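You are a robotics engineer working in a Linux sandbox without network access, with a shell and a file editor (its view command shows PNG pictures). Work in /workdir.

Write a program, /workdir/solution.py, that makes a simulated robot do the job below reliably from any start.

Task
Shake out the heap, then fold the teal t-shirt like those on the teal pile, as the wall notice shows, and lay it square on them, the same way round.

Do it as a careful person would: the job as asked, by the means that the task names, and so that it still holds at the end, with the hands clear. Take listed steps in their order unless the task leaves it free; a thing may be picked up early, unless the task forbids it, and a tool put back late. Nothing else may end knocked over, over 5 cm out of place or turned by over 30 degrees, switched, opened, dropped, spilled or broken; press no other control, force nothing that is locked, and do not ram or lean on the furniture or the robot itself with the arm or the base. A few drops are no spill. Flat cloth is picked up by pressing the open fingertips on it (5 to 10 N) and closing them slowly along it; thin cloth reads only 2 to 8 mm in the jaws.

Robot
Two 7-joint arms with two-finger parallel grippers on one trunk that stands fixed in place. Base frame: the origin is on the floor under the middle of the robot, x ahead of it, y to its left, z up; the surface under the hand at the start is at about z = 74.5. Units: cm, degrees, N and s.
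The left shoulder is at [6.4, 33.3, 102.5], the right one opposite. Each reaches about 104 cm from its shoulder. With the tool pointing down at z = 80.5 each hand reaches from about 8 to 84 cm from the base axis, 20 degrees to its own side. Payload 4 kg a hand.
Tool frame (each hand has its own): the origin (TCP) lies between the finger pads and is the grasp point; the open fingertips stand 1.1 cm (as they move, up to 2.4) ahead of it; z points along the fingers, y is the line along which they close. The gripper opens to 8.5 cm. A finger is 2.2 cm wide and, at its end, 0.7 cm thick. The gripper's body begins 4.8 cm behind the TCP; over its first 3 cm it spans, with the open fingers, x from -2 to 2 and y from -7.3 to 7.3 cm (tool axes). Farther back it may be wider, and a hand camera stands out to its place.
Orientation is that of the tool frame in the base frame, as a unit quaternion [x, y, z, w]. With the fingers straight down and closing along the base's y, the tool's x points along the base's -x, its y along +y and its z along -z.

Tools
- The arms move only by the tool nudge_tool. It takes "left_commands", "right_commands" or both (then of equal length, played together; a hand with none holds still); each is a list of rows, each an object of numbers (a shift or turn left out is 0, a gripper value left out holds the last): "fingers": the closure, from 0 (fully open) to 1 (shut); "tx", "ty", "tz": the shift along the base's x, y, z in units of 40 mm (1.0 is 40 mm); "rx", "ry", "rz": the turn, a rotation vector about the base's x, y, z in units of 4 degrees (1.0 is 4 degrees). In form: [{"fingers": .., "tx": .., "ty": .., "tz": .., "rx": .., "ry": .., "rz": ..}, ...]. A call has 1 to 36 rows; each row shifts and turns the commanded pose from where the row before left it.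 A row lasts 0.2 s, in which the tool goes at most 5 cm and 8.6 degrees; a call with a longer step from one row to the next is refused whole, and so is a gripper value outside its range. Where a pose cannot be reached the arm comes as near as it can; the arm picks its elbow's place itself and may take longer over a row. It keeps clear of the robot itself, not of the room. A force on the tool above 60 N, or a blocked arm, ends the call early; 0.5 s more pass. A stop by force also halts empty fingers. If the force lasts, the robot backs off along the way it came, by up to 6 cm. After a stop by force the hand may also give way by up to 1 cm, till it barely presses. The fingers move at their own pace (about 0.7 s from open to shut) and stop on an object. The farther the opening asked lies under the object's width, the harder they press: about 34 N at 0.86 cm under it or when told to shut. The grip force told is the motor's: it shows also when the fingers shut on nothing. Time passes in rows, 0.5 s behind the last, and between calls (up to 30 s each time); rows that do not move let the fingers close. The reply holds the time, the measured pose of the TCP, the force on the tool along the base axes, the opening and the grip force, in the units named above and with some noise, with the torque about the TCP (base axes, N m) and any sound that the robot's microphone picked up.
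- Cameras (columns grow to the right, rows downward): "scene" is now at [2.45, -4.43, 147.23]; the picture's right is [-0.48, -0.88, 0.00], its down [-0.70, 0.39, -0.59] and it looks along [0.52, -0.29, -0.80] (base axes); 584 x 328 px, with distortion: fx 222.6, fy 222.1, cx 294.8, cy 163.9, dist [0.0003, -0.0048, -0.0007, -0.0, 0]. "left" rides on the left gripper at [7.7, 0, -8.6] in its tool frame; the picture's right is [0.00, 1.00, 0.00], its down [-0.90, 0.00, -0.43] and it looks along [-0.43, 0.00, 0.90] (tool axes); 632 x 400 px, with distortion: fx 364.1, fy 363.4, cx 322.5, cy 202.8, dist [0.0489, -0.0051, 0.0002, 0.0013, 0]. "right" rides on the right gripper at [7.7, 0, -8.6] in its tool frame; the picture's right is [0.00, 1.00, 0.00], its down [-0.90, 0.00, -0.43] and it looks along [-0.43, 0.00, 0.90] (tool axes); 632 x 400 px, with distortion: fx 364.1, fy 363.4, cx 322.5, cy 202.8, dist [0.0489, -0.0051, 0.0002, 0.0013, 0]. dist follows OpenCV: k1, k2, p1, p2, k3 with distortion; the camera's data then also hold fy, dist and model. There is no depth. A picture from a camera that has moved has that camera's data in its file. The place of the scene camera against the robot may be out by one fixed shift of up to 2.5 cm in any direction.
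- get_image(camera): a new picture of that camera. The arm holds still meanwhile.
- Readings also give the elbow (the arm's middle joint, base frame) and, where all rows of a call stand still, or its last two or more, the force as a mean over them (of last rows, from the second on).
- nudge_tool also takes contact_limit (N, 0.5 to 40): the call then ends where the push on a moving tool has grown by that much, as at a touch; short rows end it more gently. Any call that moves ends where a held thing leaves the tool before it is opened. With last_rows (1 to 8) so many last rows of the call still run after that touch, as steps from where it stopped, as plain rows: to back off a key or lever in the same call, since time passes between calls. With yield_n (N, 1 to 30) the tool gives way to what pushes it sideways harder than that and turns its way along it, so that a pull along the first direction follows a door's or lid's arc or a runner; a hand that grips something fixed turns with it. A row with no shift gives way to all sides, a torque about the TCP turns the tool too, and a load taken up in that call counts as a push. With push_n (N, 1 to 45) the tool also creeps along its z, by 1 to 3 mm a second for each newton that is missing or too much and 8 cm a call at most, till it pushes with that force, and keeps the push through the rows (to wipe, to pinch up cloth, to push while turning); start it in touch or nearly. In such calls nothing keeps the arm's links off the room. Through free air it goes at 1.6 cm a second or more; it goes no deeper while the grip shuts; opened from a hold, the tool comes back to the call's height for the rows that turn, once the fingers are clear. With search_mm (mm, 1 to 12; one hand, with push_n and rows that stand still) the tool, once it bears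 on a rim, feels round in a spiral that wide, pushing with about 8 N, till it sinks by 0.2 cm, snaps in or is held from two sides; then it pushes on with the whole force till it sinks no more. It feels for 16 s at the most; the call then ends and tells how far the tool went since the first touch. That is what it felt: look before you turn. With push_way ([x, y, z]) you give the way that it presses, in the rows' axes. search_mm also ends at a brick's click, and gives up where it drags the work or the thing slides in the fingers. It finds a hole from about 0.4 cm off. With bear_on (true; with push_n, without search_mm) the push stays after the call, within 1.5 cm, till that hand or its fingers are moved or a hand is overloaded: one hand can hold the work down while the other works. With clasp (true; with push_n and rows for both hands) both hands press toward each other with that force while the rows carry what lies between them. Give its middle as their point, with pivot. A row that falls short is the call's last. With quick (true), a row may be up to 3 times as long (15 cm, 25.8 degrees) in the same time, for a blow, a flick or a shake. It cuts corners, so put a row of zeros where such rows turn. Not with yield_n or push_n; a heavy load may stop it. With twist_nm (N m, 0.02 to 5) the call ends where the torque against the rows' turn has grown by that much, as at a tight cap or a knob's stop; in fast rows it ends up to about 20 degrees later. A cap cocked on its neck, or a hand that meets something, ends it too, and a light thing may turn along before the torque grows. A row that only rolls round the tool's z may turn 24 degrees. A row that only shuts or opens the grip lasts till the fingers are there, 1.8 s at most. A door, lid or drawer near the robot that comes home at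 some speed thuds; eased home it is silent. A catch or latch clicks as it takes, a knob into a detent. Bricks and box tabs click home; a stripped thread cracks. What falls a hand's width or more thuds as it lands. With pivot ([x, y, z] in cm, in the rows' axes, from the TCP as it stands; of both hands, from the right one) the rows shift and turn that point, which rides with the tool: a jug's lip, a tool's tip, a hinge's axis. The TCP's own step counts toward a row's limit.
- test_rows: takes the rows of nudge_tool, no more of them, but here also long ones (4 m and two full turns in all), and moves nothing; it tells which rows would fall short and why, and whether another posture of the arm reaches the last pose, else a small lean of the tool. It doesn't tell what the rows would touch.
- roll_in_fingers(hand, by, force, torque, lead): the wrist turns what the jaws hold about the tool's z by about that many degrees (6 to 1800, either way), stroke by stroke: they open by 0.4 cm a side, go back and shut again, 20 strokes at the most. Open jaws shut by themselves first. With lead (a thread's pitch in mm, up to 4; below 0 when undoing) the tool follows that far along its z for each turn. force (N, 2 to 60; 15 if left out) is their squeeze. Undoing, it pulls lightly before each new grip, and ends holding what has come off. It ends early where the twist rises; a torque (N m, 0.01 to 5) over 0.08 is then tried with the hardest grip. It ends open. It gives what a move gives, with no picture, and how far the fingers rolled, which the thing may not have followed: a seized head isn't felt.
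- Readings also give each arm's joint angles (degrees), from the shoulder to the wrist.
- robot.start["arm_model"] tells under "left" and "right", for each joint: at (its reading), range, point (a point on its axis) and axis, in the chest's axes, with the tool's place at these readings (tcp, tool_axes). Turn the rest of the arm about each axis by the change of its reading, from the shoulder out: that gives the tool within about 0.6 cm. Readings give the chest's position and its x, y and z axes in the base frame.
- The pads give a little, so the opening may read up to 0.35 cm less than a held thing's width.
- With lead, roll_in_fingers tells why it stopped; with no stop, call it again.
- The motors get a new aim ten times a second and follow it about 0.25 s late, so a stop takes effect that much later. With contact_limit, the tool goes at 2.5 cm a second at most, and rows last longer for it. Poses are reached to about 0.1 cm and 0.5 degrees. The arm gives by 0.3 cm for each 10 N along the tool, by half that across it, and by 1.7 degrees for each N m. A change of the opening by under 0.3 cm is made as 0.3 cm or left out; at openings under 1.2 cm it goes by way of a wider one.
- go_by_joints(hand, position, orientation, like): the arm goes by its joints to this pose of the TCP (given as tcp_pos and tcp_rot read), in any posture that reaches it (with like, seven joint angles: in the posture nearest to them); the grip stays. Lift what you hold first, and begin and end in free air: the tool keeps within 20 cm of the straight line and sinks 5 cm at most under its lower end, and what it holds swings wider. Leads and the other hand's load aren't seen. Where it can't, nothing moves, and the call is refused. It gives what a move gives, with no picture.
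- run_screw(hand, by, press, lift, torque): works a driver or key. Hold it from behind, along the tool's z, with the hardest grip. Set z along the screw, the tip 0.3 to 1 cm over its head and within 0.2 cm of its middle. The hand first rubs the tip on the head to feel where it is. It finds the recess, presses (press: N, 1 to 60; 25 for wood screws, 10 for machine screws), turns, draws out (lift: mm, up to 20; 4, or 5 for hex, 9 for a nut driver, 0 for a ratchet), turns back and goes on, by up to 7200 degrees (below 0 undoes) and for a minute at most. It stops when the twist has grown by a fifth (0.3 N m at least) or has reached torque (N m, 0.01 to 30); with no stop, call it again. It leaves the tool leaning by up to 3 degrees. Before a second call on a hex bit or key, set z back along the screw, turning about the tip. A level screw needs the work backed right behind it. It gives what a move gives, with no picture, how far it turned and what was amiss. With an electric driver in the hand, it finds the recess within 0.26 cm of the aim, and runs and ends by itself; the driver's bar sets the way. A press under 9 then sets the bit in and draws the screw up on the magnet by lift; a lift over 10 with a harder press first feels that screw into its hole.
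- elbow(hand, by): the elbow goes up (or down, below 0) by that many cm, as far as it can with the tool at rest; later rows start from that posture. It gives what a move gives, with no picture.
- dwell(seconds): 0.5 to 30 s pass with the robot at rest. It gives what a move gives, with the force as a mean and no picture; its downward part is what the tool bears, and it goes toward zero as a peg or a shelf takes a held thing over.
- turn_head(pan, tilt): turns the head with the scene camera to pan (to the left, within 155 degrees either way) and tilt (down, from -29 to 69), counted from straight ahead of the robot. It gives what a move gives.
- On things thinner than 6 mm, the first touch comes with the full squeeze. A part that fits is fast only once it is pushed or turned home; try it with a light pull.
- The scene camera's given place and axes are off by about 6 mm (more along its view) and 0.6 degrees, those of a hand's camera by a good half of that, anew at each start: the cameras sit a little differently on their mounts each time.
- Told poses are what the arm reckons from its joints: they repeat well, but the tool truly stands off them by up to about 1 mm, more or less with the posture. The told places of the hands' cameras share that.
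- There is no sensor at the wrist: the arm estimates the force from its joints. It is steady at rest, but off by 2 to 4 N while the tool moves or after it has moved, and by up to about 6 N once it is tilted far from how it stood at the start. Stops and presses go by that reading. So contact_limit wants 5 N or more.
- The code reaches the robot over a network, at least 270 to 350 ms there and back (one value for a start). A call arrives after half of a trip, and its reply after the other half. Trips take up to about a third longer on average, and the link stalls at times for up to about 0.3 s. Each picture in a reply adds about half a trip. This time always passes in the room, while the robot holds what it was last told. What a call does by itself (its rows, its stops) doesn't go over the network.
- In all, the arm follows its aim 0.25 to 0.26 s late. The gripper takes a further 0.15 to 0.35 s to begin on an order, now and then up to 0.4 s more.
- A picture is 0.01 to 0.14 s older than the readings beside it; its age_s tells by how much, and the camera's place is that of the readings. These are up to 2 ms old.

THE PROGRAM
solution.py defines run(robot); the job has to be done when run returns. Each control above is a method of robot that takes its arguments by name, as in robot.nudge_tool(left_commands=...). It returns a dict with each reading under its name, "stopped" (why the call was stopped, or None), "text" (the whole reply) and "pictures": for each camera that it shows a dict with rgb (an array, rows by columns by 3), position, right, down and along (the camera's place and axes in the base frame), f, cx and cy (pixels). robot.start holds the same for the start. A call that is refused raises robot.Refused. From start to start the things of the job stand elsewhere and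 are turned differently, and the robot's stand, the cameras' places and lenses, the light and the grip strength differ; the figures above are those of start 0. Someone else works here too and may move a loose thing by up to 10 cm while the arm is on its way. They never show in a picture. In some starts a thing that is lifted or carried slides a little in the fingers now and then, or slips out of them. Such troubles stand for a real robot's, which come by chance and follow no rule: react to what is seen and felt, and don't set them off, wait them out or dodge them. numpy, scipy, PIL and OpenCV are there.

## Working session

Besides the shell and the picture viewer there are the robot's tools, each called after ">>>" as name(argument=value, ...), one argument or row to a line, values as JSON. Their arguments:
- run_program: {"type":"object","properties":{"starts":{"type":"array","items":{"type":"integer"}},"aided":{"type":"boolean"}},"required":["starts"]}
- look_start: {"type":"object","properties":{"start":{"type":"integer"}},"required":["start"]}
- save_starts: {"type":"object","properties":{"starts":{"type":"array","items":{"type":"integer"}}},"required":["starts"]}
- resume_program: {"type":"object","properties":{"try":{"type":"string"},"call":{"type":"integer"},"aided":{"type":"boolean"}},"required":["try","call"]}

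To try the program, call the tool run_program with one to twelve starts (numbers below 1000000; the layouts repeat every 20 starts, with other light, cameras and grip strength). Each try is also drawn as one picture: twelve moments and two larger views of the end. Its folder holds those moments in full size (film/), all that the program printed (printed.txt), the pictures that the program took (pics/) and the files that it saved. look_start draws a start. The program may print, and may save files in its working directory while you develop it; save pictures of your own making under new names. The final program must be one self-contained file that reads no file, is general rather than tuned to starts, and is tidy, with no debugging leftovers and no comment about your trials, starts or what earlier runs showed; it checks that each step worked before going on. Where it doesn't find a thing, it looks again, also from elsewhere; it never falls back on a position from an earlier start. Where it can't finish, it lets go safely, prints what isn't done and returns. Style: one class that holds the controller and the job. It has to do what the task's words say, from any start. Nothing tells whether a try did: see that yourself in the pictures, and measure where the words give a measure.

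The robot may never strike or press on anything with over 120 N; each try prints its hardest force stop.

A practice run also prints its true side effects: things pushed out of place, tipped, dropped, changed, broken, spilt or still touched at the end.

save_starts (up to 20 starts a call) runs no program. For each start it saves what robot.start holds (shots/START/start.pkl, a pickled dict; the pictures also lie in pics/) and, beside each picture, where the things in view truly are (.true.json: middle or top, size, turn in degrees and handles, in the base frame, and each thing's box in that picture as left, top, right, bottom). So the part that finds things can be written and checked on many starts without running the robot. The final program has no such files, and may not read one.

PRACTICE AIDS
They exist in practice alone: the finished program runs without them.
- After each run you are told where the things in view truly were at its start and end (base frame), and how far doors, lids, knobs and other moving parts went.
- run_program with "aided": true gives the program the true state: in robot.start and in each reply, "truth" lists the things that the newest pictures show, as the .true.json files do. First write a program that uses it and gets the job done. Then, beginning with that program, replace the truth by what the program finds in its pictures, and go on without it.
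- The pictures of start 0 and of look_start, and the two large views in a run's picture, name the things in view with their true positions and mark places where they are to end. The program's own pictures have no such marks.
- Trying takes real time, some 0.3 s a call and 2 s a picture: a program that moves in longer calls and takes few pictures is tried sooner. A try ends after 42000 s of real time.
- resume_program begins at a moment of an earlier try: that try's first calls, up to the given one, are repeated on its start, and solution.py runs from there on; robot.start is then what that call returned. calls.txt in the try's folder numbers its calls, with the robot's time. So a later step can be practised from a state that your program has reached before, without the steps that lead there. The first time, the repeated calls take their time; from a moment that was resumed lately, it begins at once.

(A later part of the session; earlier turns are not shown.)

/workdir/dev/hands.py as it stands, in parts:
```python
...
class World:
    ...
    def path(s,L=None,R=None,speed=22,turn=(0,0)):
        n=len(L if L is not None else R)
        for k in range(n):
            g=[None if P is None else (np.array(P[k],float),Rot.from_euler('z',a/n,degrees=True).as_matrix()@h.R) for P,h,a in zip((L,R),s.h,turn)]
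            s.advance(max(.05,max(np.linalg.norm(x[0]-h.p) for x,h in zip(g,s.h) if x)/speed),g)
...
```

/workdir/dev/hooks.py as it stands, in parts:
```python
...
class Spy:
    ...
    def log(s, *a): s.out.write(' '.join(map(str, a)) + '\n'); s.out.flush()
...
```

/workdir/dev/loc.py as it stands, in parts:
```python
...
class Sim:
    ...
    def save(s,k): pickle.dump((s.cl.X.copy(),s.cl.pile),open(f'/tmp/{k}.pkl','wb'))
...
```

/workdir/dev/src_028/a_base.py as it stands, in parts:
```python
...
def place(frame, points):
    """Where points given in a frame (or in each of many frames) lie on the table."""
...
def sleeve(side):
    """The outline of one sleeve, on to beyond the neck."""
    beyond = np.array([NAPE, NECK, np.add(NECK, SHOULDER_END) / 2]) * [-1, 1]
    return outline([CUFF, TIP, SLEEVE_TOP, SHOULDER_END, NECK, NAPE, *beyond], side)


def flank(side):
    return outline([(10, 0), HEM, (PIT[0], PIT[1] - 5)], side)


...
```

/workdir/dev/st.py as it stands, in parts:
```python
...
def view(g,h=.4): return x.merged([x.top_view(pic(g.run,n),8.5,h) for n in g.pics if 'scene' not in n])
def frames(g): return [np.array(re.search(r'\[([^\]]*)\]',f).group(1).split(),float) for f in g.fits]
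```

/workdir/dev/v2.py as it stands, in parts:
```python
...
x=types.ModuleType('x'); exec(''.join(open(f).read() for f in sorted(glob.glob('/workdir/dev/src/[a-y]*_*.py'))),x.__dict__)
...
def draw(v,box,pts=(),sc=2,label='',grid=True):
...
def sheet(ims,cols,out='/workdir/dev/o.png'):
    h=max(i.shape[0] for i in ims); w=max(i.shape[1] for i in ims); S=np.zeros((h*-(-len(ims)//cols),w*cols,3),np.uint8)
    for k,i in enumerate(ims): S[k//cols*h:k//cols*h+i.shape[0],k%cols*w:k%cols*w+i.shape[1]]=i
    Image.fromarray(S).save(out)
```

```bash
cd /workdir/dev; cat v2.py; cat hm.py | head -50; cat > t1.py <<'E'
"""t1.py FILTER runs: top views of the looks; FILTER = step, or after:step"""
from st import *
def looks(run):
    fs=sorted(f for f in glob.glob(f'/workdir/runs/{run}/pics/*.png') if not os.path.basename(f).startswith('000'))
    out=[];k=0;step=prev=None;cur=None
    for l in open(f'/workdir/runs/{run}/log.txt'):
        if l.startswith('== '): prev=step; step=l.split()[1]; cur=None
        elif re.match(r'#\d+ pic',l):
            if k>=len(fs): break
            n=os.path.basename(fs[k])[:-4];k+=1
            if cur is None: cur=types.SimpleNamespace(step=step,prev=prev,pics=[],fits=[],truth=None,grips=[],run=run,call=int(l[1:].split()[0])); out.append(cur)
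            cur.pics.append(n)
            if ' shirt ' in l: cur.truth=np.array(eval(l.split(' shirt ')[1].split(' neck')[0]))
        elif l.startswith(('   fit','   box','   fold_line')):
            if out: out[-1].fits.append(l.strip()); cur=None
        elif l.startswith('   grips'):
            if out and not out[-1].grips: out[-1].grips+= [g[1] for g in eval(l[9:])]
            cur=None
        elif 'pinch' in l or 'push' in l: cur=None
    return out
if __name__=='__main__':
    flt=sys.argv[1]; ims=[]
    for r in sys.argv[2:]:
        r=os.path.basename(r.rstrip('/'))
        for g in looks(r):
            if flt in (g.step,f'after:{g.prev}'):
                F=frames(g); pts=[]
                if g.step=='find_side' and len(F)>=2:
                    side=1 if g.prev=='fold_left_side' else -1; pts=[x.place(F[0],x.flank(side)[0])[::2],x.place(F[1],x.sleeve(side)[0])[::2]]
                if g.truth is not None: pts.append(g.truth[:,:2])
                ims.append(draw(view(g),eval(os.environ.get('BOX','(-48,42,40,121)')),pts,sc=float(os.environ.get('SC',1)),label=f"{r[9:]}#{g.call} "+' '.join(f.split()[-1] for f in g.fits[:3])))
    sheet(ims[int(os.environ.get('A',0)):int(os.environ.get('B',20))],int(os.environ.get('C',5))); print(len(ims))
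E
python3 t1.py after:fold_left_side ../runs/028_*
```

```text
"""viewer for the final-style code: from v2 import *; x = module of src/*"""
import glob,json,types,os,sys
import numpy as np,cv2
from PIL import Image
x=types.ModuleType('x'); exec(''.join(open(f).read() for f in sorted(glob.glob('/workdir/dev/src/[a-y]*_*.py'))),x.__dict__)
np.set_printoptions(precision=1,suppress=True,linewidth=170)
def pic(run,n):
    f=glob.glob(f'/workdir/runs/{run}/pics/{n:03d}_*.png') if isinstance(n,int) else [f'/workdir/runs/{run}/pics/{n}.png']
    p=json.load(open(f[0][:-4]+'.json')); p['rgb']=np.array(Image.open(f[0]).convert('RGB')); return p
def draw(v,box,pts=(),sc=2,label='',grid=True):
    im=np.where(v.seen[...,None],v.rgb,v.rgb*.4); im=(255*(im/255)**.75).clip(0,255).astype(np.uint8)
    c=lambda p:(np.asarray(p)-x.MAP_CORNER)*x.PIXELS
    (a,b),(d,e)=c((box[0],box[2])).astype(int),c((box[1],box[3])).astype(int); im=cv2.resize(im[b:e,a:d],None,fx=sc,fy=sc,interpolation=cv2.INTER_CUBIC)[::-1].copy()
    q=lambda p:(int((p[0]-box[0])*4*sc+sc/2),int(im.shape[0]-(p[1]-box[2])*4*sc-sc/2))
    if grid:
        for u in range(-60,100,10): cv2.line(im,q((u,box[2])),q((u,box[2]+1)),(0,0,0)); cv2.putText(im,str(u),q((u,box[2]+1)),0,.35,(0,0,0))
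        for w in range(40,121,10): cv2.line(im,q((box[0],w)),q((box[0]+1,w)),(0,0,0)); cv2.putText(im,str(w),q((box[0]+1,w)),0,.35,(0,0,0))
    for k,P in enumerate(pts):
        P=np.atleast_2d(P)
        for p in P: cv2.circle(im,q(p),1 if len(P)>8 else 3,[(255,0,0),(255,255,0),(255,0,255),(255,255,255)][k%4],-1)
    cv2.putText(im,label,(30,12),0,.45,(0,0,160)); return im
def sheet(ims,cols,out='/workdir/dev/o.png'):
    h=max(i.shape[0] for i in ims); w=max(i.shape[1] for i in ims); S=np.zeros((h*-(-len(ims)//cols),w*cols,3),np.uint8)
    for k,i in enumerate(ims): S[k//cols*h:k//cols*h+i.shape[0],k%cols*w:k%cols*w+i.shape[1]]=i
    Image.fromarray(S).save(out)
from st import *
from scipy import ndimage as nd
def heights(P,frame,lo=0,hi=11,half=(20,23),px=6):
    a,b=np.meshgrid(np.arange(-half[0],half[0],1/px),np.arange(half[1],-half[1],-1/px)); uv=x.place(frame,np.dstack([a,b]))
    G=[]
    for p in P:
        g=np.log(p['rgb'].astype(np.float32).sum(2)+10); g=cv2.GaussianBlur(g,(0,0),.7)-cv2.GaussianBlur(g,(0,0),4); G.append(g)
    zs=np.arange(lo,hi,.15); C=[]
    bl=lambda z:cv2.GaussianBlur(z,(0,0),px*.7)
    for z in zs:
        W=[]
        for p,g in zip(P,G):
            c,r=(t.astype(np.float32) for t in x.project(p,np.dstack([uv,0*a+z]))); W.append(cv2.remap(g,c,r,cv2.INTER_LINEAR))
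        s=0;n=0
        for i in range(len(W)):
            for j in range(i):
                s=s+bl(W[i]*W[j])/np.sqrt(bl(W[i]**2)*bl(W[j]**2)+1e-10); n+=1
        C.append(s/n)
    C=np.array(C); C=nd.gaussian_filter(C,(1,2,2)); H=nd.median_filter(zs[C.argmax(0)],7)
    c,r=(t.astype(np.float32) for t in x.project(P[0],np.dstack([uv,nd.gaussian_filter(H,3)]))); rgb=cv2.remap(P[0]['rgb'],c,r,cv2.INTER_LINEAR)
    return H,(255*(rgb/255)**.75).astype(np.uint8),C.max(0)
def show(H,rgb,base,half=(20,23),px=6,label=''):
    im=cv2.applyColorMap(np.clip((H-base)/6*255,0,255).astype(np.uint8),cv2.COLORMAP_JET)[...,::-1].copy()
    for i in range(20,H.shape[0],30):
        for j in range(12,H.shape[1]-15,27): cv2.putText(im,f'{H[i,j+8]-base:.1f}',(j,i+3),0,.3,(0,0,0))
    for m in (im,rgb): cv2.rectangle(m,(int((half[0]-14.3)*px),int((half[1]-18.6)*px)),(int((half[0]+14.3)*px),int((half[1]+18.6)*px)),(255,255,255))
    cv2.putText(rgb,label,(3,12),0,.45,(200,0,0))
    return [cv2.resize(m,None,fx=1.5,fy=1.5,interpolation=cv2.INTER_CUBIC) for m in (rgb,im)]
if __name__=='__main__':
    ims=[]
    for r in sys.argv[1:]:
        g=[g for g in groups(r) if g.step=='check_stack'][-1]
        L=open(f'/workdir/runs/{r}/log.txt').read(); L=L[:L.rindex('== check_stack')]+L[L.rindex('== check_stack'):].split('== return')[0]
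        fr=np.array(re.findall(r' pile \[([^\]]*)\]',L)[-1].split(),float)
        H,rgb,q=heights([pic(r,n) for n in g.pics if 'right' in n][:3],fr); ims+=show(H,rgb,3.9,label=r)
    sheet(ims,4)
14
```

View /workdir/dev/o.png

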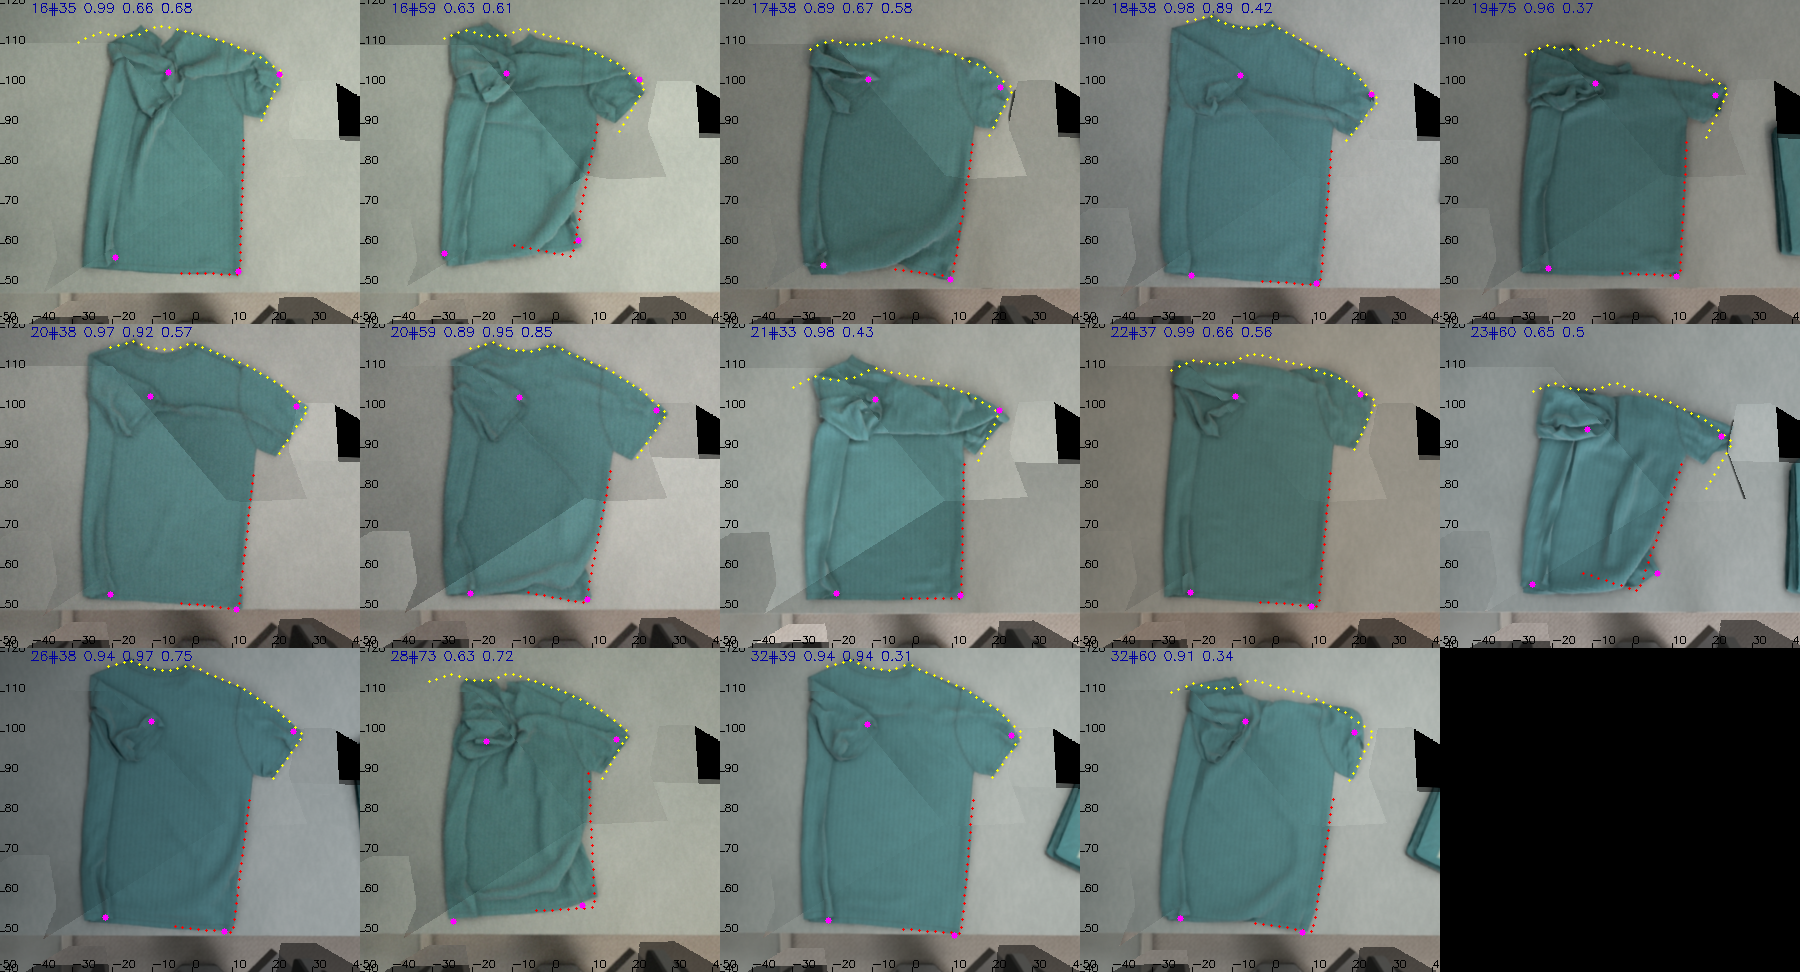

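```bash
cd /workdir/dev; B=15 python3 t1.py after:lay_to_the_right ../runs/028_*; cp o.png o1.png; A=15 B=35 python3 t1.py after:lay_to_the_right ../runs/028_*; cp o.png o2.png
```

```text
34
34
```

View /workdir/dev/o1.png

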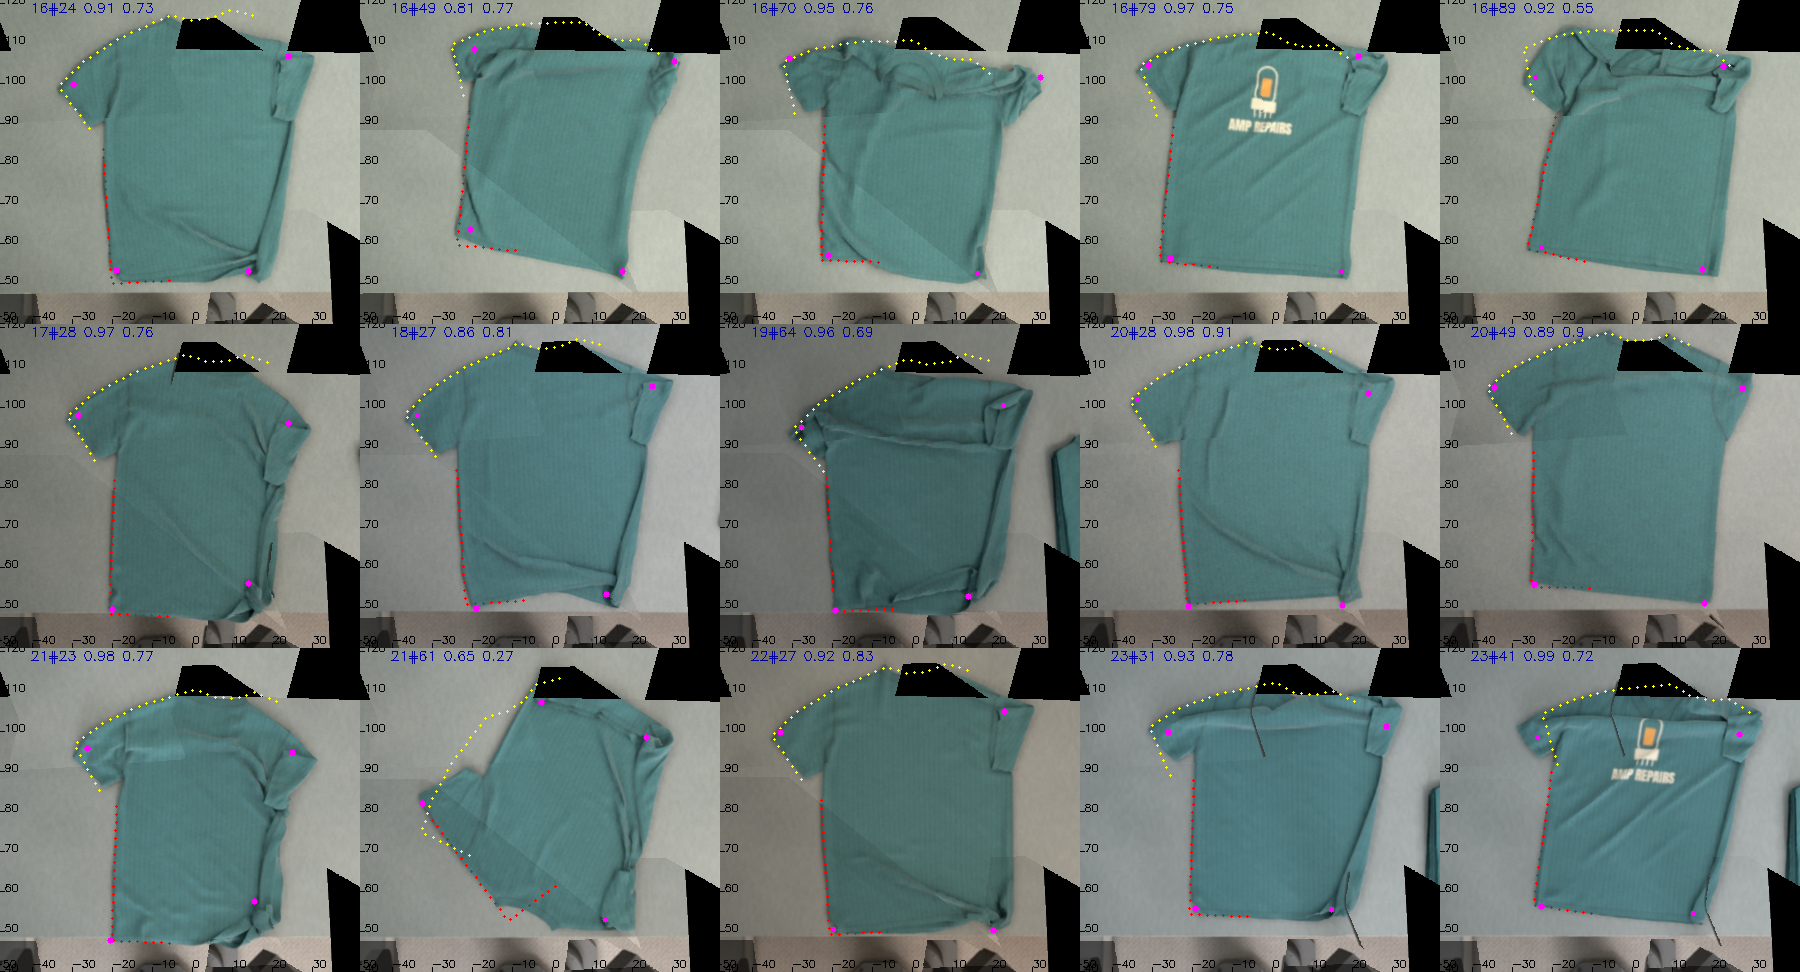

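View /workdir/dev/o2.png

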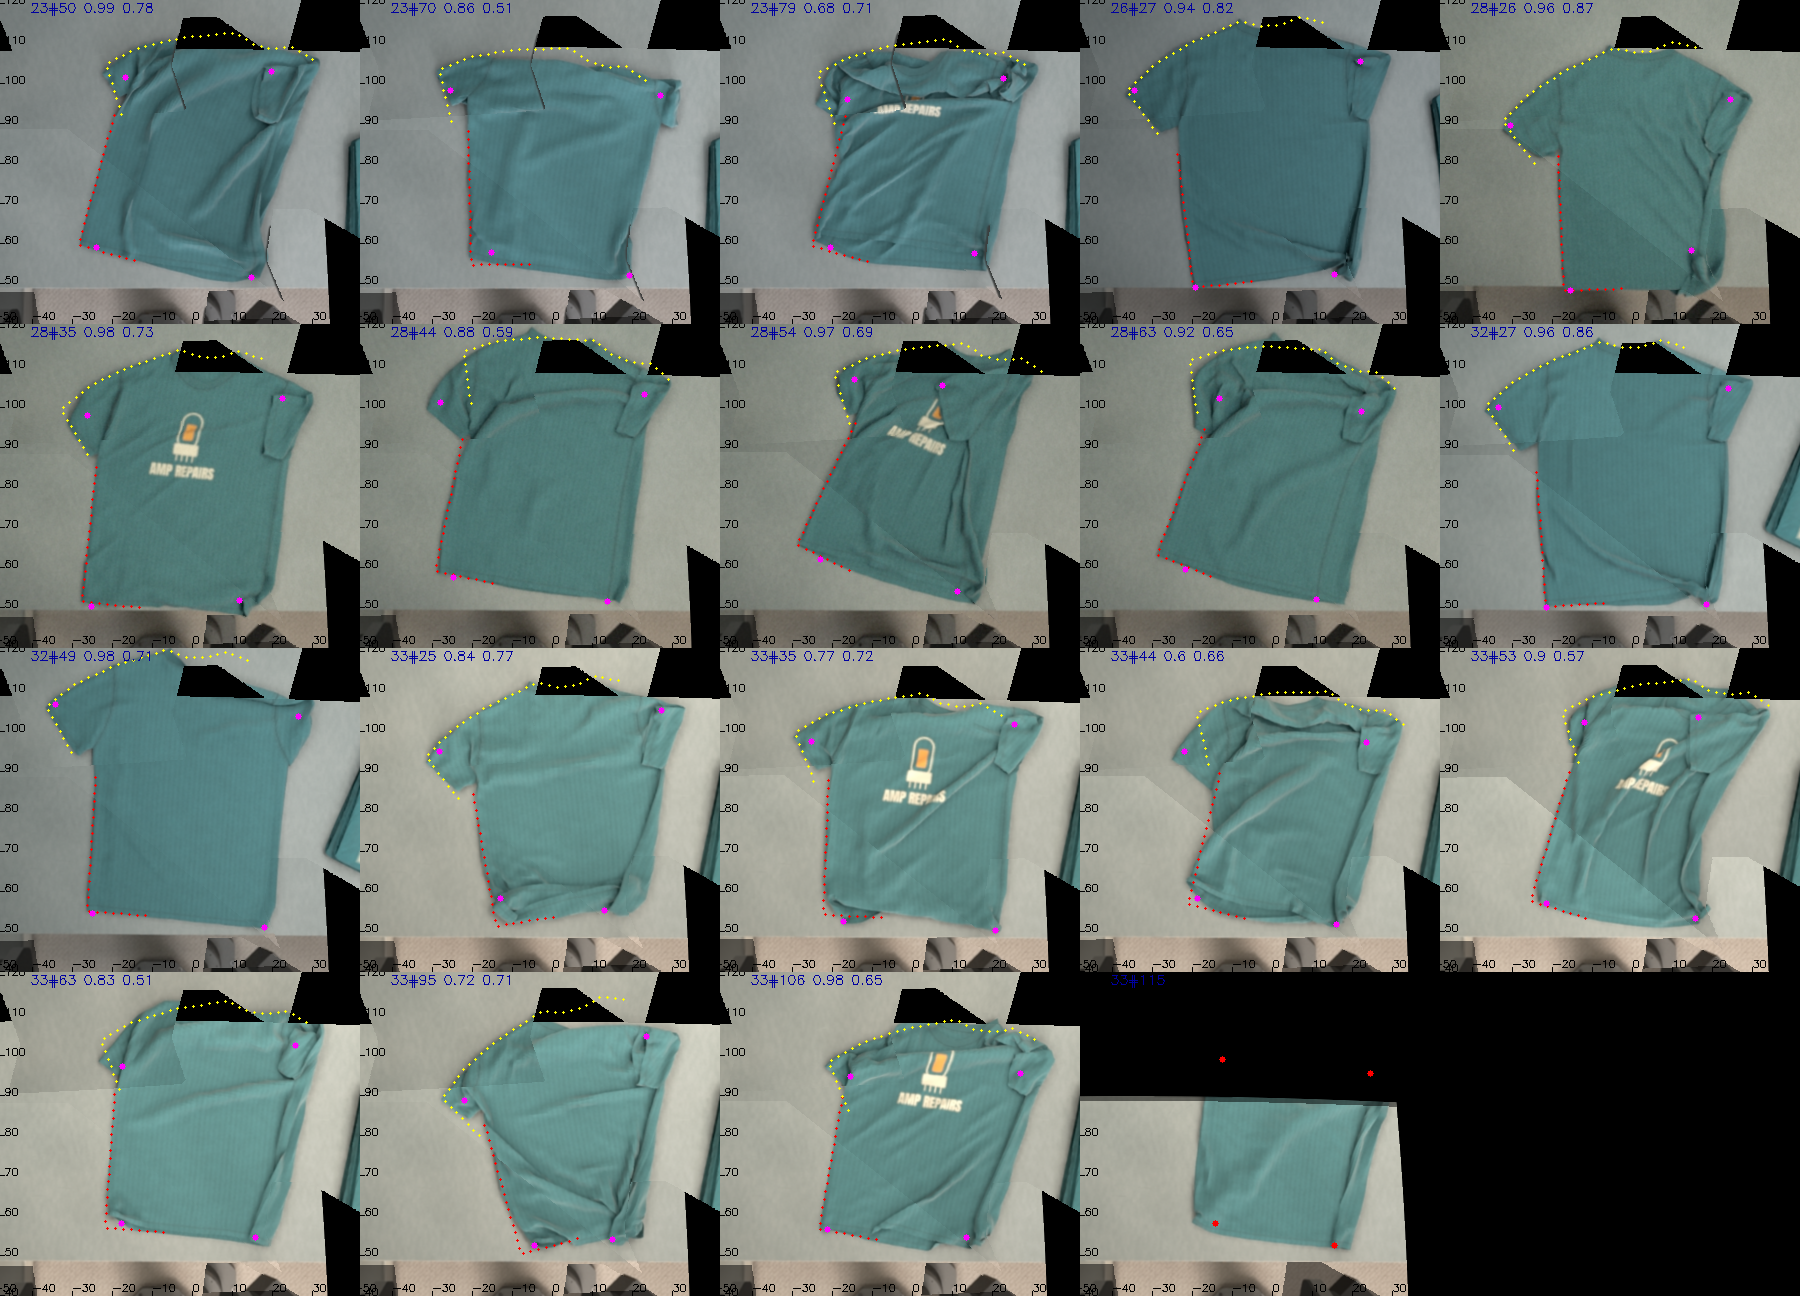

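```bash
cd /workdir/dev; BOX="(-38,12,44,121)" SC=1.8 python3 t1.py fold_hem ../runs/028_*; cp o.png o1.png;  BOX="(-38,8,44,92)" SC=2.2 C=3 python3 t1.py slide_package ../runs/028_*; cp o.png o2.png; python3 hm.py 028_start18 028_start20 028_start26; python3 - <<'E'
from PIL import Image
a=[Image.open(f'/workdir/dev/{n}.png') for n in ('o1','o2')]
S=Image.new('RGB',(max(i.width for i in a),sum(i.height for i in a))); y=0
for i in a: S.paste(i,(0,y)); y+=i.height
S.save('/workdir/dev/o1.png')
E
```

```text
5
3
```

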